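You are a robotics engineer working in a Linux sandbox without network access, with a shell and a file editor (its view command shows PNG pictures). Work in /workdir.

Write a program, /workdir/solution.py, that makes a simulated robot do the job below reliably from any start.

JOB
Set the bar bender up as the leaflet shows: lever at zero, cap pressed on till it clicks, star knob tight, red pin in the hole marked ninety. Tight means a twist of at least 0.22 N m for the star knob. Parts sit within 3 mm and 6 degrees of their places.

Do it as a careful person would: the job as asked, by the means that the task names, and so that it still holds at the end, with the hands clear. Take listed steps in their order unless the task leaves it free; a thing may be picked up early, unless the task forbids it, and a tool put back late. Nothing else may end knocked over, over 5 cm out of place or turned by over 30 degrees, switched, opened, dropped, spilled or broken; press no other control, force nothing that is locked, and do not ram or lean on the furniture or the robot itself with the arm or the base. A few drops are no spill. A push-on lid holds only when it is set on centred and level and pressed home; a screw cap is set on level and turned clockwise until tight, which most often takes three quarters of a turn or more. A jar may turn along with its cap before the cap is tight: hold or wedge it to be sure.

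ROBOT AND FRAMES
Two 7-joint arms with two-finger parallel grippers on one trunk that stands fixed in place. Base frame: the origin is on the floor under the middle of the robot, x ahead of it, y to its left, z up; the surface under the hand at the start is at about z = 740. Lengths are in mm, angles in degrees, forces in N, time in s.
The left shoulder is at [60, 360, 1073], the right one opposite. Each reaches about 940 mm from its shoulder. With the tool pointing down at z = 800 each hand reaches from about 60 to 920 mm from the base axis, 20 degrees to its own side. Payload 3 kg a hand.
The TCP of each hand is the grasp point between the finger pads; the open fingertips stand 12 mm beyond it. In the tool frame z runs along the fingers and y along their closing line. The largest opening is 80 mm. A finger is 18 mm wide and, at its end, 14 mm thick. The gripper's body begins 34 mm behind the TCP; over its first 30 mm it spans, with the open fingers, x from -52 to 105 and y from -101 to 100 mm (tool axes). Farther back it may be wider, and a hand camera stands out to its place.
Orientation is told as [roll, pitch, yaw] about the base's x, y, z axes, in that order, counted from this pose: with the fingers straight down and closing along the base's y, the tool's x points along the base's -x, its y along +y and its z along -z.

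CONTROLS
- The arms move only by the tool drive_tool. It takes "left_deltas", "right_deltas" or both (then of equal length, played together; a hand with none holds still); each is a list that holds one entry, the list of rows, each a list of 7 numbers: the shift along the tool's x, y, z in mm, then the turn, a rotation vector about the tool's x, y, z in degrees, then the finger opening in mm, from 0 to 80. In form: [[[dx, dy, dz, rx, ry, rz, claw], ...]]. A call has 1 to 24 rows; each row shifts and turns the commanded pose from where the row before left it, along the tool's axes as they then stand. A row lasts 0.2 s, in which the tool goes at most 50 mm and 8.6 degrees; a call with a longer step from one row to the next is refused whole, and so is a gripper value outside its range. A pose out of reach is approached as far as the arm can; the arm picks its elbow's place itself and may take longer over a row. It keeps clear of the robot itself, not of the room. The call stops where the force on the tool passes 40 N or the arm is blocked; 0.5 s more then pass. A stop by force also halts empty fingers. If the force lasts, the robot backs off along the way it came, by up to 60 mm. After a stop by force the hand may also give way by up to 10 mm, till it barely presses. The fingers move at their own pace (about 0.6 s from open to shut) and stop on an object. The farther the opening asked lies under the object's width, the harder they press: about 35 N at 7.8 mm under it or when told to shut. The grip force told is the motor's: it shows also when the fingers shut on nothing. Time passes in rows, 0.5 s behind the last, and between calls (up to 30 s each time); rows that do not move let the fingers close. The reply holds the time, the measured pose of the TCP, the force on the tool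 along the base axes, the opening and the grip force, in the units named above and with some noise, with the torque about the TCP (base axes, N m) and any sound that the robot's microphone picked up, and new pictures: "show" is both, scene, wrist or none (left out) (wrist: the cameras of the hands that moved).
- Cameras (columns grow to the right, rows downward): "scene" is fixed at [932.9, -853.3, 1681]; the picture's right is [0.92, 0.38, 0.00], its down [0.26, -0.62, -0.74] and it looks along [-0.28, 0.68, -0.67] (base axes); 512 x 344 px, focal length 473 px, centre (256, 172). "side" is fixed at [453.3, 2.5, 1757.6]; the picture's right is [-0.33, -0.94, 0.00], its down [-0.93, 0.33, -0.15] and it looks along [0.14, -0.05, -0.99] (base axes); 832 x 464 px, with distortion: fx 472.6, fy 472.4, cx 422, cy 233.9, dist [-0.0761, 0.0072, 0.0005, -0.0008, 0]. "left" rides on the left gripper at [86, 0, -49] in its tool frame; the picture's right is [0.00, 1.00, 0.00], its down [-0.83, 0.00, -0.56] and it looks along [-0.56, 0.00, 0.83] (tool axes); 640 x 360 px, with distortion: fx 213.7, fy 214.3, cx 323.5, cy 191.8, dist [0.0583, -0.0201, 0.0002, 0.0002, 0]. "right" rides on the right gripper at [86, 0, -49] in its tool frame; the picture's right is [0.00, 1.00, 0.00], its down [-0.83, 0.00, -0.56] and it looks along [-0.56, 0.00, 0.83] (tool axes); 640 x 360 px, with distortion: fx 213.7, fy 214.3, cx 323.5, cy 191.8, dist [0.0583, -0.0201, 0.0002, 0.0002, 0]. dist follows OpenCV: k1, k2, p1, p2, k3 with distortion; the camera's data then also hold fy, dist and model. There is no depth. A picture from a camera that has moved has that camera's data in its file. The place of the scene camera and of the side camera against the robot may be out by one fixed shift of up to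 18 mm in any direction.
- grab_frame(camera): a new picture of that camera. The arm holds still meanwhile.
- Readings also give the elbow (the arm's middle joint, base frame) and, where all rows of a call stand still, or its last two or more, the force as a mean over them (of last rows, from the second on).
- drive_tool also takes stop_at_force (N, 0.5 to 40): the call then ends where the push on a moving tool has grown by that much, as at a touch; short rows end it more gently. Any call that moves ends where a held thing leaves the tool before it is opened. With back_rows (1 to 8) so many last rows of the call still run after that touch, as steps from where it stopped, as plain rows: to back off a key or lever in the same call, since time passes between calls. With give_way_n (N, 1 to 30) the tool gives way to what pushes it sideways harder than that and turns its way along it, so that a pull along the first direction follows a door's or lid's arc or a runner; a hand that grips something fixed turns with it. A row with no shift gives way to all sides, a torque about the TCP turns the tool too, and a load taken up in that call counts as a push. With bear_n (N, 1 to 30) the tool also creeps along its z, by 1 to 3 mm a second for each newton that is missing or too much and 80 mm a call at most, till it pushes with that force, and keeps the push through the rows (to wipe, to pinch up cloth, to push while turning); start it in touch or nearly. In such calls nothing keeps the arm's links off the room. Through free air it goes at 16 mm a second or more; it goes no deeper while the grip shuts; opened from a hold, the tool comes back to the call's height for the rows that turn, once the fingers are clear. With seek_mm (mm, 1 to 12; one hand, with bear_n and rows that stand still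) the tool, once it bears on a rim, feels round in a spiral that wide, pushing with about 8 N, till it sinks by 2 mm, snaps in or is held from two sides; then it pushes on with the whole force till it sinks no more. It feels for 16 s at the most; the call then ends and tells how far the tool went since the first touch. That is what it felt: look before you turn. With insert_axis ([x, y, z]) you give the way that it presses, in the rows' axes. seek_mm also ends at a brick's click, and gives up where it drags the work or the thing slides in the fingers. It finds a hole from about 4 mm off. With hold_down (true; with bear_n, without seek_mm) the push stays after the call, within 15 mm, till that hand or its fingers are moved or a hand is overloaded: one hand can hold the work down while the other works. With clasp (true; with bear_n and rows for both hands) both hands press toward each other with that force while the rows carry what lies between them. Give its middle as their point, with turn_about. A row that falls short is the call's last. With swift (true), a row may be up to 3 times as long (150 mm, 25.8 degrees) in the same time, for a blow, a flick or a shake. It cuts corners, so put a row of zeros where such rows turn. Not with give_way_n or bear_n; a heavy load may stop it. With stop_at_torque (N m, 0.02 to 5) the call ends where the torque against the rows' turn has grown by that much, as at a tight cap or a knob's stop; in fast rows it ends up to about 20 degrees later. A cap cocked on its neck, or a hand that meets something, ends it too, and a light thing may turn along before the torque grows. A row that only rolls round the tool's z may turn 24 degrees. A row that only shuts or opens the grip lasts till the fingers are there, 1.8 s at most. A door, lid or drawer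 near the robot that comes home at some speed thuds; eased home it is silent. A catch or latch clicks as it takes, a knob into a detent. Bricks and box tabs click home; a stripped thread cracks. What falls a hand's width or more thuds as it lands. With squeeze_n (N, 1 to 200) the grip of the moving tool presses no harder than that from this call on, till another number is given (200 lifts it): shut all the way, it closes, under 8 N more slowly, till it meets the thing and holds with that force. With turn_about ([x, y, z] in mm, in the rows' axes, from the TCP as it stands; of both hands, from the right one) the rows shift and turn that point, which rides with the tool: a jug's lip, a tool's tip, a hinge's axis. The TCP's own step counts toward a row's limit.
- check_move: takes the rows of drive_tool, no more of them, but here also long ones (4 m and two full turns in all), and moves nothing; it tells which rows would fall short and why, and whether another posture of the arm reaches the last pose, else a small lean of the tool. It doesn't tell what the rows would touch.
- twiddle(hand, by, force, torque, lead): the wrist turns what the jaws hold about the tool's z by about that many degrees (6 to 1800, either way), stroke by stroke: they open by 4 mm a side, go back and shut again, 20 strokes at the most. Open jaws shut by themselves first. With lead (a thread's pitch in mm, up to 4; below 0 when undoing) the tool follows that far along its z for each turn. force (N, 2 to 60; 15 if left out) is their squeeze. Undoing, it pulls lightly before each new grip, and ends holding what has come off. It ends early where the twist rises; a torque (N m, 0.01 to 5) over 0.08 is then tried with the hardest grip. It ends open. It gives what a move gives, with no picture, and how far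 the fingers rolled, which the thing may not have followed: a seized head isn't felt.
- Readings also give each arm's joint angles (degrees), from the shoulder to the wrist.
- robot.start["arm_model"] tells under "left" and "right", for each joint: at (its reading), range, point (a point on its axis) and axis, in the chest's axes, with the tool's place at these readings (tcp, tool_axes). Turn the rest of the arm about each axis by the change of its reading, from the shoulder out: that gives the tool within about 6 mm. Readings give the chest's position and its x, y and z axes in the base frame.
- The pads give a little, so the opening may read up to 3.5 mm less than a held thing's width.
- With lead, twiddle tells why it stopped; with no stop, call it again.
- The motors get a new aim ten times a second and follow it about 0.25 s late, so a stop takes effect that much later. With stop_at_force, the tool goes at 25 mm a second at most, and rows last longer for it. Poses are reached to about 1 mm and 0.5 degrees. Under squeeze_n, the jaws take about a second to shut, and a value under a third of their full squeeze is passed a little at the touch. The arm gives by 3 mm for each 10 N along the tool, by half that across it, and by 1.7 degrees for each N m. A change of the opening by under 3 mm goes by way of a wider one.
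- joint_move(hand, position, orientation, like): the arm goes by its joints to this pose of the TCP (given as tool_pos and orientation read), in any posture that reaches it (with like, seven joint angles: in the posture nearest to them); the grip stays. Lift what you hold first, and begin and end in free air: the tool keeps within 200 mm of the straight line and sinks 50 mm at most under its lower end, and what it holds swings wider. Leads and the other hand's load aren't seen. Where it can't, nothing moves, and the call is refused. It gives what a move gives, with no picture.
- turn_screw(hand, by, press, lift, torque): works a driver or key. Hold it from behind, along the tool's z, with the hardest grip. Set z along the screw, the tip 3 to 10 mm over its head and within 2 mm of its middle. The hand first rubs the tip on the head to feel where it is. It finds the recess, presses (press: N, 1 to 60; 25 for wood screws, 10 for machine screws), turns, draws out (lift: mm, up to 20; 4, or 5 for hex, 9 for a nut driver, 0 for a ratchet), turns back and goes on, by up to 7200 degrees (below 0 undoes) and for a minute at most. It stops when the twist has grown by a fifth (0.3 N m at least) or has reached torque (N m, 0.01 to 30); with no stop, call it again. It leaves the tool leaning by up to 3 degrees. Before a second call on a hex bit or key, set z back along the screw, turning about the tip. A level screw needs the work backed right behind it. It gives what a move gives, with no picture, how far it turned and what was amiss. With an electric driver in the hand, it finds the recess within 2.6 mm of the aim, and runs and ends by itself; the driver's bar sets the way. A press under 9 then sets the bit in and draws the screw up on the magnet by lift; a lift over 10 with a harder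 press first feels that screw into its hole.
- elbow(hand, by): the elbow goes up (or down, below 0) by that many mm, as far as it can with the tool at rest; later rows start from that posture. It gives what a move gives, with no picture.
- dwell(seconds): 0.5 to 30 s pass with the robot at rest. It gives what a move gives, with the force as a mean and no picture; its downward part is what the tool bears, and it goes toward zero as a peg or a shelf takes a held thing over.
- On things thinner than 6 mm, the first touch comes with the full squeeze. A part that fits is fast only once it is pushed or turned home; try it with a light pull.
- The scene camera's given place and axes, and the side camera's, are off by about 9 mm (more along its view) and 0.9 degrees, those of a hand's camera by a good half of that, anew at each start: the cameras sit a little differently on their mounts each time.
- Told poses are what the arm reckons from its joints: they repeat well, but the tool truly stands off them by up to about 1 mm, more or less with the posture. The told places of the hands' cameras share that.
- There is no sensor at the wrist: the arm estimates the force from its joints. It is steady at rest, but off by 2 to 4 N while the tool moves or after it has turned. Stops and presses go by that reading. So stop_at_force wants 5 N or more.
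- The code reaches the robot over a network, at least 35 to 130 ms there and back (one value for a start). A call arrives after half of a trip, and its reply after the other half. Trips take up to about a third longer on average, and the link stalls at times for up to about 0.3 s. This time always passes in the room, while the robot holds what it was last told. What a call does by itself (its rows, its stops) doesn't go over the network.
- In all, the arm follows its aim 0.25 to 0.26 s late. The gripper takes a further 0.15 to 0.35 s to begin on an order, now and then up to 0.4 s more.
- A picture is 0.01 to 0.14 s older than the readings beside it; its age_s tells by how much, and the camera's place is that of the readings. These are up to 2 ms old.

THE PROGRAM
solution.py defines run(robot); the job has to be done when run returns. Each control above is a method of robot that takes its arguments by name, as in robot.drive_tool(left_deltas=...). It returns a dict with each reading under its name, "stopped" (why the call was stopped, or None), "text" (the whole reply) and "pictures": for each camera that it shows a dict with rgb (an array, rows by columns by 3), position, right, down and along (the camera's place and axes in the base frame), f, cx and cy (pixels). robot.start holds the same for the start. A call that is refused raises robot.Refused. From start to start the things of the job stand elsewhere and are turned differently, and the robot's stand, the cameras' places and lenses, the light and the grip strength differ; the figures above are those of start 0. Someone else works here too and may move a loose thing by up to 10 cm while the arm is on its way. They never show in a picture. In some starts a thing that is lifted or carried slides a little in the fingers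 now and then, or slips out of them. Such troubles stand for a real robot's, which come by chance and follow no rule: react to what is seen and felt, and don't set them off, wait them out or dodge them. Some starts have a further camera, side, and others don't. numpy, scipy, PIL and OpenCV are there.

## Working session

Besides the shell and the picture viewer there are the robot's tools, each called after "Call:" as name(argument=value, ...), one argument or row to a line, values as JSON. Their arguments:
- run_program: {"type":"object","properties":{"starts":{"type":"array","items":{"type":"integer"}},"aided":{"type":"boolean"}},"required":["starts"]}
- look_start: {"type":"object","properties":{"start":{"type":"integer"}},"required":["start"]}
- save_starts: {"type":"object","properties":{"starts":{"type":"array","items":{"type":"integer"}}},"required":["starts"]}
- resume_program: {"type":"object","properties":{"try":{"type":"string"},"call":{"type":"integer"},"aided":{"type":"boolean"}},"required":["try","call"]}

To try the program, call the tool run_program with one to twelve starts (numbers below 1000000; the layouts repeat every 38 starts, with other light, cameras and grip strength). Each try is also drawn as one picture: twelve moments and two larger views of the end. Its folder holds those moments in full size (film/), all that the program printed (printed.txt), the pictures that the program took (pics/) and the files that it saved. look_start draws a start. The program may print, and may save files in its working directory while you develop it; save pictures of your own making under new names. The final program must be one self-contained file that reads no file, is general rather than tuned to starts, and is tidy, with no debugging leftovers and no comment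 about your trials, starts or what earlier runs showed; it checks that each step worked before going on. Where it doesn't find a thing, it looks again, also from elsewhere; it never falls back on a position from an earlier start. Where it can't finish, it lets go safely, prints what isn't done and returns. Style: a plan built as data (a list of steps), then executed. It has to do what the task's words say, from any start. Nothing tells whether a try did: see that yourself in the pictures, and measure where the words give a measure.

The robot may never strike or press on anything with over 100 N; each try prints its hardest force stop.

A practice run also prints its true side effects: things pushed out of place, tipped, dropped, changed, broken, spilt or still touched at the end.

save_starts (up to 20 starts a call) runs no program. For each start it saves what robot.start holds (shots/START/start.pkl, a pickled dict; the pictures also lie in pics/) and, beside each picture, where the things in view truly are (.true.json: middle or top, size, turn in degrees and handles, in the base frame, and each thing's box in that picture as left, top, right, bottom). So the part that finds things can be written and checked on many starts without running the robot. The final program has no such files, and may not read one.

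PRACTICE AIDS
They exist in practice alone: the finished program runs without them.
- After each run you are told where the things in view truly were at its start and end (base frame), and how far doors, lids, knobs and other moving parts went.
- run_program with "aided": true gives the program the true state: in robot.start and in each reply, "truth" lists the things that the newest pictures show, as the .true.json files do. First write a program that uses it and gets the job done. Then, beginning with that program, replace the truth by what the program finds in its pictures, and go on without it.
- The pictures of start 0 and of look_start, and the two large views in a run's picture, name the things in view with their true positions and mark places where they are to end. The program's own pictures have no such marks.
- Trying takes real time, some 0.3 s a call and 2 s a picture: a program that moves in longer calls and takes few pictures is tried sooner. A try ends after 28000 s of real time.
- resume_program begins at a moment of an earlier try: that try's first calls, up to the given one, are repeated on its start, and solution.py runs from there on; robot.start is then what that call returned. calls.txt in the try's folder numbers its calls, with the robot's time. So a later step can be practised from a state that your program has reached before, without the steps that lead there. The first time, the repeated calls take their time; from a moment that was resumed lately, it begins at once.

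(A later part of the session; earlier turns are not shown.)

```bash
cd /workdir && cat src/30_vision.py
```

```text
# ---------------------------------------------------------------- pictures

CAMERA_MOUNT = shift(86, 0, -49) @ turn(y=-34.22) @ turn(z=90)
GAMMA = 1.8
CONTRASTS = np.array([(0.25, 0.5, 0.25), (1.5, -1.5, 0), (0, -1, 1)])  # brightness, red and blue against green


def finger_solids(opening, spare=0.0):
    """Both fingers in the tool frame: the pad, the slanted neck and the root of each."""
    solids = []
    for side in (0, 180):
        place = turn(z=side) @ shift(y=opening / 2) @ pose_of(np.c_[Y, Z, X], 0)
        solids += [Solid(rectangle(14 + 2 * spare, 18 + 2 * spare, 7, 3), -9 - spare, 9 + spare, place=place),
                   Solid([(8 - spare, -6), (13 - spare, -34), (27 + spare, -34), (27 + spare, -20), (14 + spare, -2)],
                         -10.5 - spare, 10.5 + spare, place=place)]
    return solids


def ramp(value, zero, one):
    return np.clip((value - zero) / (one - zero), 0, 1)


class View:
    """A hand camera's picture, placed by the tool's pose and the camera's mount."""

    def __init__(self, picture, tool, mount, opening):
        self.focal = np.array([picture["f"], picture.get("fy", picture["f"])])
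        self.centre = np.array([picture["cx"], picture["cy"]])
        self.distortion = np.array(picture.get("dist", np.zeros(5)), float)
        self.rgb = np.asarray(picture["rgb"], np.float32)
        self.size = np.array(self.rgb.shape[1::-1])
        self.light = (self.rgb + 20) ** GAMMA
        self.tool, self.mount = tool, mount
        self.fingers = finger_solids(opening, spare=1.5)
        self.set_scene([])

    def set_scene(self, placed):
        """Takes note of the shapes, each with its pose, that may stand in the way."""
        self.screens = [(None, inv(self.tool), finger, 0.0) for finger in self.fingers]
        self.screens += [(shape, inv(pose), solid, -1.2) for shape, pose in placed for solid in shape.solids]
        self.bounds = np.array([[*apply(inv(frame), solid.middle), solid.radius] for _, frame, solid, _ in self.screens])

    @property
    def eye(self):
        return apply(self.tool, self.mount[:3, 3])

    @cached_property
    def colours(self):
        """How much each pixel has of each of COLOURS, judged against the wood; last, if it is free of the fingers."""
        red, green, blue = np.log(cv2.GaussianBlur(self.rgb, (0, 0), 0.8) + 8).transpose(2, 0, 1)
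        light, warm, cold = green, red - green, blue - green
        wood = (np.abs(warm - 0.2) < 0.15) & (np.abs(cold + 0.5) < 0.23)
        if wood.sum() > 2000:
            light, warm, cold = (plane - np.median(plane[wood]) for plane in (light, warm, cold))
        else:
            light, warm, cold = light - np.median(light), warm - 0.2, cold + 0.42
        neutral = ramp(cold, 0.12, 0.24) * ramp(warm, 0.0, -0.08) * ramp(warm, -0.38, -0.3)
        dark = ramp(light, -0.55, -1.15)
        planes = {
            "red": ramp(warm, 0.2, 0.45),
            "blue": ramp(warm, -0.26, -0.36),
            "black": np.maximum(dark * ramp(cold, -0.15, 0.1) * ramp(abs(warm), 0.35, 0.25), neutral * ramp(light, 0.5, -0.4)),
            "dark": dark,
            "white": neutral * ramp(light, -0.6, 0),
            "grey": neutral * ramp(light, -1.0, -0.6),
            "pale": neutral * ramp(light, -1.4, -0.9),
            "yellow": ramp(cold, -0.1, -0.3) * ramp(light, -0.8, -0.4) * ramp(warm, 0.3, 0.2),
            "brass": np.maximum(ramp(cold, 0.1, -0.1) * ramp(warm, 0.3, 0.2), ramp(self.rgb[..., 0], 215, 240)),
            "brown": ramp(warm, 0, 0.05) * ramp(warm, 0.3, 0.2) * ramp(cold, -0.25, -0.15),
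            "shade": ramp(light, -0.1, -0.8),
            "wood": ramp(cold, 0.22, 0.12) * ramp(warm, 0.3, 0.2),
        }
        free = np.ones(light.shape, np.float32)
        for finger in self.fingers:
            cv2.fillConvexPoly(free, cv2.convexHull(self.project(apply(self.tool, finger.corners)).astype(np.int32)), 0)
        return np.array([planes[name] * free for name in COLOURS] + [free], np.float16)

    def sample(self, points, colours):
        """How much of these colours lies at these points; nothing where they are out of sight."""
        pixels = self.project(points)
        column, row = np.moveaxis(np.clip(pixels.round(), 0, self.size - 1).astype(int), -1, 0)
        return self.colours[colours, row, column].astype(np.float32) * self.frames(pixels)

    def fineness(self, points):
        """Pixels to the millimetre at these points."""
        return self.focal[0] / norm(points - self.eye, axis=-1)

    def project(self, points):
        camera = self.tool @ self.mount
        local = (points - camera[:3, 3]) @ camera[:3, :3]
        depth = np.maximum(local[..., 2], 1e-2)
        x, y = local[..., 0] / depth, local[..., 1] / depth
        k1, k2, p1, p2, k3 = self.distortion
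        r2 = np.minimum(x * x + y * y, 3.5)
        gain = 1 + r2 * (k1 + r2 * (k2 + r2 * k3)) + 2 * np.clip(p1 * y + p2 * x, -0.1, 0.1)
        return np.stack([x * gain + p2 * r2, y * gain + p1 * r2], -1) * self.focal + self.centre

    def frames(self, pixels):
        return ((pixels > 3) & (pixels < self.size - 4)).all(-1)

    def shows(self, points, owner):
        """Which of these points of a shape are in the picture and hidden by nothing else."""
        seen = self.frames(self.project(points))
        if not seen.any():
            return seen
        middle = points.mean(0)
        sight, offsets = self.eye - middle, self.bounds[:, :3] - middle
        passing = norm(offsets - np.clip(offsets @ sight / (sight @ sight), 0, 1)[:, None] * sight, axis=1)
        for index in np.flatnonzero(passing < self.bounds[:, 3] + norm(points - middle, axis=1).max()):
            shape, frame, solid, skin = self.screens[index]
            if shape is not owner:
                seen &= ~solid.hides(apply(frame, points), apply(frame, self.eye), skin)
        return seen

    def draw(self, middles, spans):
        """Pixels, normals and lengths that these bits of edge have in the picture."""
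        pixels = self.project(middles)
        along = (self.project(middles + 0.1 * spans) - pixels) * 10
        return pixels, unit(along[:, ::-1] * (1, -1)), norm(along, axis=1)

    def snap(self, pixels, normals, reach):
        """Offset and strength of the likeliest edge within reach along each normal."""
        offsets = np.arange(-reach - 3, reach + 3.1, 0.5)
        lines = pixels[:, None] + normals[:, None] * offsets[:, None]
        sideways = (normals[:, ::-1] * (1, -1))[:, None]
        profile = sum(cv2.remap(self.light, (lines + k * sideways).astype(np.float32), None, cv2.INTER_LINEAR,
                                borderMode=cv2.BORDER_REPLICATE) for k in (-1, 0, 1))
        contrasts = profile / profile.mean(1, keepdims=True) / GAMMA @ CONTRASTS.T
        slope = 2 * norm(gaussian_filter1d(contrasts, 1.6, axis=1, order=1, mode="nearest"), axis=2)
        before, here, after = slope[:, 5:-7], slope[:, 6:-6], slope[:, 7:-5]
        peaks = offsets[6:-6] + 0.25 * (before - after) / np.minimum(before - 2 * here + after, -1e-9)
        strength = np.where((here >= before) & (here > after), here, 0)
        best = (np.sqrt(strength) * np.exp(-0.7 * (offsets[6:-6] / reach) ** 2)).argmax(1)
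        rows = np.arange(len(pixels))
        return np.clip(peaks[rows, best], -reach - 1, reach + 1), strength[rows, best]


# ---------------------------------------------------------------- fitting shapes to pictures

@dataclass
class Match:
    """Edge points of a shape paired with the edges found beside them in one view."""
    view: View
    points: np.ndarray
    found: np.ndarray
    normals: np.ndarray
    weights: np.ndarray

    def misses(self, pose):
        return ((self.view.project(apply(pose, self.points)) - self.found) * self.normals).sum(1)


def match_edges(shape, pose, view, reach):
    points, spans = shape.seen_edges(pose, view)
    if len(points) < 5:
        return None
    pixels, normals, lengths = view.draw(apply(pose, points), spans @ pose[:3, :3].T)
    offsets, strengths = view.snap(pixels, normals, reach)
    weights = ramp(strengths, 0.015, 0.09) * np.minimum(lengths / 3, 1)
    return Match(view, points, pixels + normals * offsets[:, None], normals, weights)


def robust_solve(misses, weights, start, leeway, scale):
    """The parameters with the least misses, where gross misses count little and `leeway` is their prior spread."""
    values = np.array(start, float)
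    base = misses(values)
    slopes = np.array([(misses(values + step) - base) / 0.01 for step in 0.01 * np.eye(len(values))]).T
    prior = np.diag((0.7 / np.maximum(leeway, 1e-4)) ** 2)
    change = np.zeros(len(values))
    for spread in scale * np.array([4, 2, 1.5, 1, 1, 1]):
        trust = weights / (1 + ((base + slopes @ change) / spread) ** 2) ** 2
        change = -np.linalg.solve(slopes.T * trust @ slopes + prior, slopes.T @ (trust * base) + prior @ values)
    return values + change


def fit(shape, pose, views, leeway, reaches=(6, 4, 2, 2), frame=np.eye(4)):
    """Moves the shape, by about `leeway` along and round the frame's axes, till its edges lie on those seen."""
    def moved(by):
        return frame @ nudged(local, by)

    step, local = np.zeros(6), inv(frame) @ pose
    for reach in reaches:
        matches = [m for m in (match_edges(shape, moved(step), view, reach) for view in views) if m]
        if not matches:
            break
        step = robust_solve(lambda by: np.concatenate([m.misses(moved(by)) for m in matches]),
                            np.concatenate([m.weights for m in matches]), step, leeway, 0.5 * reach)
    spin = yaw_of(inv(pose) @ moved(step)) if shape.is_round else 0
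    return moved(step) @ turn(z=-spin)


def colour_score(amounts, colours):
    """The mean amount of the right colour, with every colour of the shape counted about alike."""
    weights = np.bincount(colours)[colours] ** -0.7
    return amounts @ weights / weights.sum()


def rate(shape, pose, views):
    """From 0 to 1: how well the pictures bear out that the shape stands so."""
    scores, weights = [0.0], [0.01]
    for view in views:
        points, spans = shape.seen_edges(pose, view)
        spots, colours, share = shape.seen_spots(pose, view)
        if len(points) < 5 or len(spots) < 3:
            continue
        pixels, normals, lengths = view.draw(apply(pose, points), spans @ pose[:3, :3].T)
        fineness = view.fineness(apply(pose, points))
        offsets, strengths = view.snap(pixels, normals, 2)
        support = ramp(strengths, 0.015, 0.06) * np.exp(-(offsets / (0.8 + 0.4 * fineness)) ** 2)
        colour = colour_score(view.sample(apply(pose, spots), colours), colours)
        scores.append(np.average(support, weights=lengths) * (0.2 + 0.8 * colour))
        weights.append(fineness.mean() * share ** 2)
    return np.average(scores, weights=weights)


# ---------------------------------------------------------------- finding things

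FLAT = (15, 15, 0, 0, 0, 10)
PROPPED = (15, 15, 8, 12, 12, 12)
HELD = (3, 0.3, 0.5, 0.3, 0.3, 3)
SLID = (8, 0.5, 8, 1, 15, 10)
SURE, FAINT = 0.38, 0.25


class Chart:
    """A grid over a part of the table."""

    def __init__(self, x=(300, 1060), y=(-660, 660), cell=3.0):
        grid = np.meshgrid(np.arange(*x, cell), np.arange(*y, cell), [0.0], indexing="ij")
        self.points, self.cell = np.stack(grid, -1)[:, :, 0], cell
        self.wanted = np.ones(self.points.shape[:2], bool)

    def paint(self, views, colour, z):
        """How much of a colour the level plane at z has in each cell, and which cells were seen."""
        points = self.points + z * Z
        amount, seen = np.zeros((2, *self.wanted.shape), np.float32)
        for view in views:
            found, free = view.sample(points, np.array([COLOURS.index(colour), -1])[:, None, None])
            weight = view.fineness(points) ** 6
            amount += weight * found
            seen += weight * free
        return amount / np.maximum(seen, 1e-9), seen > 0

    def peaks(self, scores, apart, count):
        """The cells of the highest separate peaks."""
        size = 2 * int(apart / self.cell) + 1
        highest = scores >= cv2.dilate(scores, np.ones((size, size), np.uint8))
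        cells = np.argwhere(highest & self.wanted & (scores > 0.02))
        return [tuple(cell) for cell in cells[np.argsort(-scores[tuple(cells.T)])[:count]]]


def best_views(views, point, shape, count):
    """The views that show the point, and the room round it, in most detail."""
    around = point + at_height([(0, 0), *circle(22, corners=6)], 0)
    shown = [(view.shows(around, shape), view) for view in views]
    worth = [(view.fineness(point) * seen.mean() ** 3, view) for seen, view in shown if seen[0]]
    return [view for _, view in sorted(worth, key=lambda entry: -entry[0])[:count]]


def best_of(rated):
    return max(rated, key=lambda entry: entry[0], default=(0.0, None))


def fit_nearby(shape, pose, view):
    """The best rating and pose that fits from several starts round a rough pose reach in one view."""
    found = []
    for x, y in itertools.product((0, -7, 7), repeat=2):
        fitted = fit(shape, shift(x, y) @ pose, [view], (15, 15, 8, 0.7, 0.7, 4), (7, 5, 3, 2))
        found.append((rate(shape, fitted, [view]) * shape.seen_spots(fitted, view)[2] ** 0.25, fitted))
    return best_of(found)


def find_fixture(fixture, view, z):
    """The rating and pose of a large thing, found by the pattern of colours that it makes on the table."""
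    chart, half = Chart(cell=4), 64
    painted = {colour: chart.paint([view], colour, z) for colour in {colour for colour, _ in fixture.pattern}}
    scores = np.ones((len(fixture.yaws), *chart.wanted.shape), np.float32)
    for score, yaw in zip(scores, fixture.yaws):
        for colour, patch in fixture.pattern:
            kernel = np.zeros((2 * half + 1, 2 * half + 1), np.float32)
            cells = apply(turn(z=yaw), at_height(patch - fixture.middle, 0))[:, 1::-1] / chart.cell + half
            cv2.fillConvexPoly(kernel, cells.round().astype(np.int32), 1)
            amount, seen = painted[colour]
            score *= 0.15 + 0.85 * cv2.filter2D(np.where(seen, amount, 0.6), -1, kernel / kernel.sum())
    found = []
    for cell, flip in itertools.product(chart.peaks(scores.max(0), 40, 2), fixture.flips):
        yaw = fixture.yaws[scores[(slice(None), *cell)].argmax()] + flip
        pose = shift(*chart.points[cell][:2], z) @ turn(z=yaw) @ inv(shift(*fixture.middle))
        found.append(fit_nearby(fixture.shape, pose, view))
    return best_of(found)


def refit(shape, pose, views, likely, possible, frame=np.eye(4), plausible=lambda pose: True):
    """The rating and pose after a fit within the likely leeway, or within the possible one if that is clearly better."""
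    near = fit(shape, pose, views, likely, frame=frame)
    far = fit(shape, near, views, possible, frame=frame)
    return best_of([(rate(shape, near, views), near), ((rate(shape, far, views) - 0.08) * plausible(far), far)])


def guesses(thing, rest, views, chart, z):
    """Yields scored rough poses of a thing that rests in this way at height z, from the spots of its telling colour."""
    resting = thing.resting(rest.attitude)
    cue = apply(resting, rest.cue)
    amount, _ = chart.paint(views, rest.colour, z + cue[2])
    blur = 0.6 * rest.size / chart.cell
    spots = cv2.GaussianBlur(amount, (0, 0), blur) - cv2.GaussianBlur(amount, (0, 0), 2 * blur)
    reach = np.linspace(-0.6, 0.6, 7) * rest.size
    offsets = np.array(list(itertools.product(rest.slide or reach, reach, [0.0])))
    for cell in chart.peaks(spots, rest.size, min(40, 360 // len(rest.yaws))):
        place = shift(*chart.points[cell][:2], z)
        options = []
        for view, yaw in itertools.product(best_views(views, apply(place, cue * Z), thing.shape, 2), rest.yaws):
            pose = place @ turn(z=yaw) @ shift(*-cue[:2]) @ resting
            points, colours, share = thing.shape.seen_spots(pose, view)
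            if share > 0.3:
                moves = apply(turn(z=yaw), offsets)
                scores = colour_score(view.sample(apply(pose, points) + moves[:, None], colours), colours)
                scores = scores * share ** 0.2 - 0.001 * norm(moves, axis=1)
                options.append((scores.max() * spots[cell] ** 0.5, shift(*moves[scores.argmax()]) @ pose))
        if options:
            yield best_of(options)


def sightings(thing, rest, views, chart, z):
    """Yields the ratings and poses of the likeliest guesses, fitted to the views that show them best."""
    for _, pose in sorted(guesses(thing, rest, views, chart, z), key=lambda guess: -guess[0])[:10]:
        near = best_views(views, apply(pose, rest.cue), thing.shape, 3)
        fits = [fit(thing.shape, pose, near, FLAT, reaches) for reaches in ((5, 3, 2), (12, 7, 4, 2))]
        yield best_of((rate(thing.shape, fitted, near), fitted) for fitted in fits)
```

```bash
cd /workdir && cat src/40_arm.py
```

```text
# ---------------------------------------------------------------- the arms

FINGERS_DOWN = turn(y=180)
FINGERTIP = 12.0
WIDE_OPEN = 80.0
FULL_STRETCH = 719.0


def tool_pose(position, yaw=0.0, lean=0.0):
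    """Fingers down, turned by `yaw`; a positive lean tips the hand over to its camera's side."""
    return shift(*position) @ turn(z=yaw) @ turn(y=-lean) @ FINGERS_DOWN


class Link:
    """Calls the robot and keeps its newest readings and all that it heard."""

    def __init__(self, robot):
        self.robot = robot
        self.readings = dict(robot.start)
        self.sounds = ""

    def call(self, control, **arguments):
        try:
            reply = getattr(self.robot, control)(**arguments)
        except self.robot.Refused as refusal:
            raise Setback(f"{control} was refused: {refusal}") from refusal
        self.readings.update(reply)
        self.sounds += str(reply.get("heard", ""))
        return reply


class Arm:
    """One arm with its gripper and camera. Its poses are the told ones plus the calibrated offset."""

    def __init__(self, link, side):
        self.link, self.side = link, side
        self.outward = 1 if side == "left" else -1
        start = link.robot.start
        chest = pose_of(np.transpose(start["chest axes"]), start["chest position"])
        self.shoulder = apply(chest, start["arm_model"][side]["point"][0])
        self.mount, self.offset = CAMERA_MOUNT, np.zeros(3)
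        self.aim, self.claw = self.pose, WIDE_OPEN
        self.hold = None
        self.shunned = []

    def reading(self, name):
        return np.array(self.link.readings[f"{self.side}_{name}"], float)

    @property
    def pose(self):
        rotation = Rotation.from_euler("xyz", self.reading("orientation"), degrees=True).as_matrix()
        return pose_of(rotation, self.reading("tool_pos") + self.offset) @ FINGERS_DOWN

    @property
    def opening(self):
        return float(self.reading("gripper_width"))

    def still_holds(self):
        return self.opening > 0.6 * self.hold.width

    def posture(self, pose):
        """For a pose of the tool: the wrist's place, the reach to spare, and the last joint's angle off its middle."""
        outward = unit((pose[:3, 3] - 207 * pose[:3, 2] - self.shoulder) * (1, 1, 0))
        forearm = unit(outward - 0.25 * Z)
        ahead = unit(forearm - pose[:3, 2] * (forearm @ pose[:3, 2]))
        wrist = pose[:3, 3] - 207 * pose[:3, 2] - 88 * ahead
        roll = np.degrees(np.arctan2(-ahead @ pose[:3, 1], -ahead @ pose[:3, 0])) + 45 * self.outward
        return wrist, FULL_STRETCH - norm(wrist - self.shoulder), (roll + 180) % 360 - 180

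    def reaches(self, pose):
        _, spare, roll = self.posture(pose)
        return spare > 4 and abs(roll) < 154

    def shuns(self, pose):
        """Whether a pose much like this one has been found wanting."""
        return any(norm((pose - other)[:2, 3]) < 15 and norm((pose - other)[:3, :3]) < 0.4 for other in self.shunned)

    def can_visit(self, *goals):
        """Asks the robot whether the hand gets to these poses in turn; shuns the first that it would fall short of."""
        poses = [self.aim]
        for goal in goals:
            poses += self.between(poses[-1], goal, (1 / 3, 2 / 3, 1))
            reply = self.link.call("check_move", **self.rows(poses[1:]))
            if f"row {len(poses) - 1}:" in reply["text"]:
                self.shunned.append(goal)
                return False
        return True

    def between(self, start, goal, shares):
        """Poses on the way from start to goal, turning the way round that the last joint allows."""
        swing = turn(*unit(np.cross(start[:3, 2], goal[:3, 2])) * angle_between(start[:3, 2], goal[:3, 2]))
        spin = yaw_of(inv(start) @ inv(swing) @ goal)
        spin += 360 * round((self.posture(start)[2] - self.posture(goal)[2] - spin) / 360)
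        step = np.r_[goal[:3, 3] - start[:3, 3], rotation_vector(swing)]
        return [nudged(start, step * share) @ turn(z=spin * share) for share in shares]

    def track(self, start, goal, pace, ease=True):
        """The poses, one for each row, that lead to the goal at `pace` mm a row at most."""
        probe = self.between(start, goal, (0, 0.1))
        step = 10 * step_between(*probe)
        rows = max(norm(step[:3]) / pace, norm(step[3:]) / 7.5, 1)
        shares = np.linspace(0, 1, int(np.ceil(rows * (1.35 if ease else 1))) + 1)[1:]
        if ease:
            shares -= 0.33 * np.sin(2 * np.pi * shares) / (2 * np.pi)
        return self.between(start, goal, shares)

    def rows(self, poses):
        steps = [inv(before) @ after for before, after in zip([self.aim, *poses], poses)]
        rows = [[*step[:3, 3], *rotation_vector(step), self.claw] for step in steps]
        return {f"{self.side}_deltas": [np.round(rows, 4).tolist()]}

    def drive(self, poses, **options):
        """Goes through the poses, a row for each, and returns the last reply."""
        for first in range(0, len(poses), 24):
            stretch = poses[first:first + 24]
            reply = self.link.call("drive_tool", **self.rows(stretch), **options)
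            self.aim = stretch[-1]
            miss = step_between(self.aim, self.pose)
            if reply["stopped"] or "bear_n" in options or norm(miss[:3]) > 12 or norm(miss[3:]) > 3:
                self.aim = self.pose
                break
        return reply

    def move(self, *goals, pace=45.0):
        """Moves through free air by way of the goals, and allows for the error left in the moves that follow."""
        poses = [self.aim]
        for goal in goals:
            poses += self.track(poses[-1], goal, pace)
        reply = self.drive(poses[1:])
        miss = step_between(goals[-1], self.pose)
        if reply["stopped"] or norm(miss[:3]) > 9 or norm(miss[3:]) > 2.5:
            self.aim = self.pose
            raise Setback(f"the {self.side} hand fell short by {norm(miss[:3]):.0f} mm ({reply['stopped']})")
        self.aim = nudged(self.aim, miss * (1 if norm(miss) > 2 else 0.6))

    def creep(self, goal, force):
        """Goes to the goal, very slowly at both ends, or till it is pushed with this force; tells if it got there."""
        length = max(norm((goal - self.aim)[:3, 3]), 1)
        marks = [0]
        while marks[-1] < length:
            marks.append(marks[-1] + (4 if 3 < marks[-1] < length - 7 else 1))
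        poses = self.between(self.aim, goal, np.minimum(marks[1:], length) / length)
        return not self.drive(poses, stop_at_force=force)["stopped"]

    def rise(self, height):
        """Goes straight up, out of any touch, and takes its aim afresh from where it then stands."""
        self.drive(self.track(self.aim, shift(z=height) @ self.aim, 10))
        self.aim = self.pose

    def pause(self, rows=1, **options):
        return self.drive([self.aim] * rows, **options)

    def set_claw(self, opening, squeeze=200):
        self.claw = min(opening, WIDE_OPEN)
        self.pause(2, squeeze_n=squeeze)

    def unwind(self):
        """Rolls the hand back to the middle of the last joint's range."""
        by = (self.reading("joint angles")[6] + 45) * self.outward
        self.drive([self.aim @ turn(z=angle) for angle in np.linspace(0, by, int(abs(by) / 20) + 2)[1:]])

    def look(self):
        return self.view_of(self.pause(2, show="wrist"))

    def view_of(self, reply):
        return View(reply["pictures"][self.side], self.pose, self.mount, self.opening)
```

```bash
cd /workdir && cat src/50_bench.py
```

```text
# ---------------------------------------------------------------- the bench and the room on it

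HAND_BODY = np.vstack([solid.surface(5)[0] for solid in (
    box((-22, 22), (-103, 103), (-60, -32)), box((-32, 32), (-105, 105), (-125, -60)),
    box((-56, -25), (-20, 20), (-85, -43)), box((25, 80), (-15, 15), (-100, -68)),
    box((72, 92), (-24, 24), (-85, -45)), box((92, 108), (-24, 24), (-85, -53)))])
BALL = unit(np.random.default_rng(0).normal(size=(300, 3)))
MARGINS = (0.5, 1.5, 3, 5, 8, 12, 20)


@lru_cache
def finger_points(opening):
    return np.vstack([np.vstack([solid.surface(2.5)[0], solid.corners]) for solid in finger_solids(opening)])


@lru_cache
def skin_points(shape):
    return np.vstack([solid.surface(3)[0] for solid in shape.solids])


def hand_points(arm, pose, opening):
    """Points on the fingers, the gripper and the wrist."""
    return np.vstack([apply(pose, finger_points(round(opening))), apply(pose, HAND_BODY),
                      arm.posture(pose)[0] + 75 * BALL])


class Relief:
    """How high things stand over each square millimetre of the table."""
    CORNER = np.array([150, -850])

    def __init__(self, floor, clouds):
        heights = np.full((1150, 1700), floor, np.float32)
        for cloud in sorted(clouds, key=lambda points: points[:, 2].max()):
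            outline = cv2.convexHull((cloud[:, :2] - self.CORNER)[:, ::-1].round().astype(np.int32))
            cv2.fillConvexPoly(heights, outline, float(cloud[:, 2].max()))
        self.levels = [cv2.dilate(heights, cv2.getStructuringElement(cv2.MORPH_ELLIPSE, (2 * int(margin) + 1,) * 2))
                       for margin in MARGINS]

    def under(self, points, margin=MARGINS[0]):
        """The greatest height within `margin` of each point."""
        heights = self.levels[MARGINS.index(margin)]
        cells = np.clip((points[..., :2] - self.CORNER).round().astype(int), 0, np.array(heights.shape) - 1)
        return heights[cells[..., 0], cells[..., 1]]

    def room(self, points):
        """How far the points could shift sideways before they met something; 0 if they do so already."""
        for margin in reversed(MARGINS):
            points = points[points[:, 2] < self.under(points, margin)]
            if not len(points):
                return margin
        return 0


class Bench:
    """What is known about the things on the table."""

    def __init__(self):
        self.plate = self.leaflet = None
        self.poses = {}
        self.last_seen = {}

    @property
    def floor(self):
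        return self.plate[2, 3] - PLATE_THICKNESS

    def placed(self):
        return [(PLATE, self.plate), (LEAFLET, self.leaflet), *((t.shape, pose) for t, pose in self.poses.items())]

    def relief(self, *without):
        left_out = [LEAFLET, *(thing.shape for thing in without)]
        clouds = [apply(pose, solid.corners) for shape, pose in self.placed() if shape not in left_out
                  for solid in shape.solids]
        clouds += [apply(self.leaflet, at_height(rectangle(198 - front, 426, (198 + front) / 2), 2 * front + 10))
                   for front in range(-3, 133, 3)]
        return Relief(self.floor, clouds)

    def forget(self, thing):
        if thing in self.poses:
            self.last_seen[thing] = apply(self.poses.pop(thing), thing.shape.corners.mean(0))

    def seat(self, thing):
        return (self.poses[thing.carrier] if thing.carrier else self.plate) @ thing.seat

    def is_seated(self, thing):
        """Whether the part is known to be down on its post, dowels or hole."""
        if thing not in self.poses:
            return False
        off = inv(self.seat(thing)) @ self.poses[thing]
        askew = thing is STOP_BLOCK and abs(off[0, 1]) > 0.1
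        return norm(off[:2, 3]) < 2.5 and -2.5 < off[2, 3] < thing.proud + 2.5 and tilt_of(off) < 5 and not askew

    def loose(self):
        return [thing for thing in self.poses if not (thing.grips and self.is_seated(thing))]

    def in_the_way(self, thing):
        """The loose parts that this one would cover or hem in once it is in its place."""
        cover = Relief(self.floor, [apply(self.seat(thing), solid.corners) for solid in thing.shape.solids])
        return [other for other in self.loose() if other is not thing and other.grips
                and cover.room(apply(self.poses[other], skin_points(other.shape)) + 3 * Z) < MARGINS[-1]]

    def free_spots(self, relief):
        """Open places on the table that both hands get to, the best first."""
        chart = Chart((380, 720), (-440, 440), cell=10)
        free = (relief.under(chart.points, 8) < self.floor + 1).astype(np.uint8)
        clearance = np.minimum(cv2.distanceTransform(free, cv2.DIST_L2, 3) * chart.cell, 110)
        scores = (400 + 2 * clearance - norm(chart.points - (480, 0, 0), axis=-1)) * (clearance > 35)
        return [chart.points[cell] + self.floor * Z for cell in chart.peaks(scores.astype(np.float32), 20, 4)]

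    def settle(self, thing, pose, views):
        """The rating and pose of a loose thing, fitted to the views. It may lean only where something props it."""
        def propped(leaning):
            points = apply(leaning, skin_points(thing.shape))
            gap = min(solid.distances(apply(inv(place), points)).min()
                      for shape, place in self.placed() if shape is not thing.shape for solid in shape.solids)
            return abs(gap) < 2.5 and points[:, 2].min() > self.floor - 2

        return refit(thing.shape, pose, views, FLAT, PROPPED, plausible=propped)

    def note(self, thing, rating, pose):
        if rating > SURE:
            self.poses[thing] = pose
        return rating > SURE

    def find(self, thing, views, near=None, fallen=False):
        """Looks for a thing in the views, near a point or anywhere, and notes its pose. Tells if it was seen."""
        for view in views:
            view.set_scene(self.placed())
        chart = Chart() if near is None else Chart(*((value - 220, value + 220) for value in near[:2]), cell=2)
        holder = [PIN_BLOCK] if thing is ANGLE_PIN else []
        heights, found = self.relief(thing, *holder).under(chart.points) - self.floor, []
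        for rest, rise in itertools.product(thing.rests, (0, PLATE_THICKNESS)) if fallen else [(thing.rests[0], 0)]:
            chart.wanted = heights < 2 * rise + 1
            found += sightings(thing, rest, views, chart, self.floor + rise)
        likeliest = sorted(found, key=lambda sighting: -sighting[0])[:6 if fallen else 1]
        rating, pose = best_of(
            self.settle(thing, pose, best_views(views, apply(pose, thing.rests[0].cue), thing.shape, 3))
            for _, pose in likeliest)
        trace("find", thing.name, rating, pose, fallen, ("truth", thing, pose))
        return self.note(thing, rating, pose)

    def follow(self, thing, views):
        """Corrects a thing's pose from fresh views, also if it has been moved. Tells if the last of them shows it."""
        known = self.poses[thing]
        rating, pose = self.settle(thing, known, views)
        trace("follow", thing.name, rating, rate(thing.shape, pose, views[-1:]), step_between(known, pose), ("truth", thing, pose))
        return (rate(thing.shape, pose, views[-1:]) > FAINT and self.note(thing, rating, pose)
                or self.find(thing, views[-1:], apply(known, thing.rests[0].cue)))

    def find_on_seat(self, thing, views):
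        """Looks for a part on its seat or part of the way down to it, and notes its pose. Tells if it was seen."""
        def best_fit(starts, leeway, doubt):
            starts = sorted(starts, key=lambda start: -rate(thing.shape, start, views))[:3]
            poses = [fit(thing.shape, start, views, leeway) for start in starts]
            return best_of((rate(thing.shape, pose, views) - doubt, pose) for pose in poses)

        seat = self.seat(thing)
        down = best_fit([seat @ shift(z=rise) @ turn(z=yaw) for rise in {0, thing.proud} for yaw in thing.rests[0].yaws],
                        (0.15, 0.15, thing.proud / 3, 0, 0, 10), 0)
        caught = best_fit([down[1] @ shift(z=rise) for rise in np.arange(thing.entry, 0, -4)], PROPPED, 0.2)
        rating, pose = best_of([down, caught])
        trace("on seat", thing.name, down[0], caught[0], step_between(seat, pose), ("truth", thing, pose))
        return self.note(thing, rating, pose)


# ---------------------------------------------------------------- choosing grasps and ways

LEANS = (0, 10, -10, 20, -20, -30, 34, -42, -51)
TAKING_GAPS, LEAVING_GAPS = (9, 6, 4, 2.5), (4, 2.5)
TIP_CLEARANCE = 2.8


@dataclass
class Hold:
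    """A part in the fingers."""
    thing: Thing
    pose: np.ndarray  # in the tool's frame
    width: float


@dataclass
class Stance:
    """A pose of a hand round a part, the opening that its fingers have room for there, and how awkward it is."""
    arm: Arm
    pose: np.ndarray
    width: float
    opening: float
    cost: float


@dataclass
class Transfer:
    """A way to take a part and to set it down at `goal`."""
    take: Stance
    leave: Stance
    goal: np.ndarray
    cost: float


def cheapest(options):
    return min(filter(None, options), key=lambda option: option.cost, default=None)


def stance(arm, relief, pose, width, gaps):
    """Judges a pose of the hand with the fingers one of `gaps` off a part; None if it can't be taken."""
    slant = tilt_of(pose @ FINGERS_DOWN)
    if slant > 53 or not (arm.reaches(pose) and arm.reaches(shift(z=90) @ pose)) or arm.shuns(pose):
        return None
    _, spare, roll = arm.posture(pose)
    strain = 2 * ramp(spare, 40, 4) + 2 * ramp(abs(roll), 125, 154) + abs(roll - 45 * arm.outward) / 200
    strain += slant / 8
    options = []
    for gap in gaps:
        opening = min(width + 2 * gap, WIDE_OPEN)
        room = relief.room(hand_points(arm, pose, opening))
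        if room:
            options.append(Stance(arm, pose, width, opening, strain + 12 / room + 2 * (gaps[0] / gap - 1)))
        if room == MARGINS[-1]:
            break
    return cheapest(options)


def takes(arm, relief, thing, pose, lean):
    """Yields the stances in which the hand can pinch a part, with the fingertips clear of its support and its foot."""
    pinches = [(thing.pinch, (pose @ turn(z=yaw))[:3, 1], width) for yaw, width in thing.grips]
    if thing is not BENDING_LEVER:
        length = thing.shape.heights(UPRIGHT)[1]
        pinches += [((0, 0, length / 2), way * pose[:3, 2], length) for way in (1, -1)]
    for pinch, closing, width in pinches:
        if abs(closing[2]) < 0.45:
            ahead = unit(np.cross(closing, Z))
            frame = pose_of(np.c_[ahead, closing, np.cross(ahead, closing)], apply(pose, pinch))
            tool = frame @ tool_pose((0, 0, 0), lean=lean) @ shift(z=-3)
            tips = finger_points(width + 2 * TAKING_GAPS[0])
            if tilt_of(pose) < 135:
                tool = shift(*pose[:3, 2] * max(0, TIP_CLEARANCE - apply(inv(pose) @ tool, tips)[:, 2].min())) @ tool
            tool = shift(z=max(0, thing.shape.heights(pose)[0] + TIP_CLEARANCE - apply(tool, tips)[:, 2].min())) @ tool
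            yield from filter(None, [stance(arm, relief, tool, width, TAKING_GAPS)])


def best_transfer(arms, relief, thing, pose, goal):
    """The least awkward way to take a part from its pose to the goal, or None."""
    best = None
    for lean, arm in itertools.product(LEANS, arms):
        if best and best.cost < abs(lean) / 4 + 1.2:
            continue
        leaves = {}
        for take, yaw in itertools.product(takes(arm, relief, thing, pose, lean), thing.alike):
            turned = goal @ turn(z=yaw)
            tool = turned @ inv(pose) @ take.pose
            key = (take.width, (tool[:3] * (100, 100, 100, 1)).round().astype(int).tobytes())
            if key not in leaves:
                leaves[key] = stance(arm, relief, tool, take.width, LEAVING_GAPS)
            if leaves[key]:
                cost = take.cost + leaves[key].cost + norm((tool - take.pose)[:3, 0]) / 3
                best = cheapest([best, Transfer(take, leaves[key], turned, cost)])
    return best


def set_downs(bench, relief, take, hold):
    """Yields the ways to set a part down on the open table; the more it is righted by that, the less they cost."""
    thing = hold.thing
    righting = np.degrees(np.arctan2(-hold.pose[0, 2], -hold.pose[2, 2]))
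    leans = {float(np.clip(righting, -1.5 * most, most)) for most in (0, 20, 28, 34)}
    for (rank, spot), lean, yaw in itertools.product(enumerate(bench.free_spots(relief)), leans, range(0, 360, 30)):
        tool = tool_pose(spot, yaw, lean)
        lowest = min(thing.shape.heights(tool @ hold.pose)[0],
                     apply(tool, finger_points(WIDE_OPEN))[:, 2].min() - TIP_CLEARANCE)
        tool = shift(z=bench.floor - lowest) @ tool
        goal, leave = tool @ hold.pose, stance(take.arm, relief, tool, hold.width, LEAVING_GAPS)
        points = apply(goal, skin_points(thing.shape))
        if leave and points[:, 0].min() > 350 and relief.room(points + Z) >= 12:
            tilt, heading = tilt_of(goal), angle_between(goal[:3, 2] * (1, 1, 0), -X)
            left_to_do = tilt / 3 if tilt < thing.steady else 30 + abs(tilt - 88) / 2 + heading / 15
            yield Transfer(take, leave, goal, take.cost + leave.cost + rank / 2 + left_to_do)


def best_detour(arms, bench, thing):
    """The best way to bring a part to where, and closer to how, it can be taken for its seat; or None."""
    relief, pose, kinds = bench.relief(thing), bench.poses[thing], {}
    for lean, arm in itertools.product(LEANS, arms):
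        for take in takes(arm, relief, thing, pose, lean):
            kind = (arm, lean, take.width, take.pose[:3, 0] @ pose[:3, 2] > -0.01)
            kinds[kind] = cheapest([kinds.get(kind), take])
    options = [option for take in kinds.values()
               for option in set_downs(bench, relief, take, Hold(thing, inv(take.pose) @ pose, take.width))]
    for option in sorted(options, key=lambda option: option.cost):
        if thing is not BENDING_LEVER or best_transfer(arms, relief, thing, option.goal, bench.seat(thing)):
            return option
    return None


def route(arm, relief, goal):
    """Waypoints to the goal on which the hand and its load pass clear of everything."""
    start = arm.aim
    load = apply(arm.hold.pose, skin_points(arm.hold.thing.shape)) if arm.hold else np.zeros((0, 3))

    def clear(a, b):
        count = int(norm(step_between(a, b) * (1, 1, 1, 3, 3, 3)) / 15) + 2
        return all(arm.posture(pose)[1] > 0 and
                   relief.room(np.vstack([hand_points(arm, pose, arm.opening), apply(pose, load)]) - 9 * Z) >= 8
                   for pose in arm.between(a, b, np.linspace(0, 1, count)))

    aloft = not arm.hold and min(start[2, 3], goal[2, 3]) > TABLE_Z + 115
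    if (aloft or norm((goal - start)[:2, 3]) < 10) and clear(start, goal):
        return [goal]
    lowest = max(start[2, 3], goal[2, 3], TABLE_Z + (100 if arm.hold else 125))
    ways = sorted(itertools.product(range(0, 200, 15), (0, 60, 130, 220)), key=lambda way: 3 * way[0] + way[1])
    for rise, back in ways:
        over_start, over_goal = (shift(z=lowest + rise - pose[2, 3]) @ pose for pose in (start, goal))
        detour = [shift(x=-back) @ pose for pose in arm.between(over_start, over_goal, (0.15, 0.85)) if back]
        high = [over_start, *detour, over_goal]
        if all(clear(a, b) for a, b in zip(high, high[1:])):
            return [*high, goal]
    raise Setback(f"no clear way for the {arm.side} hand")
```

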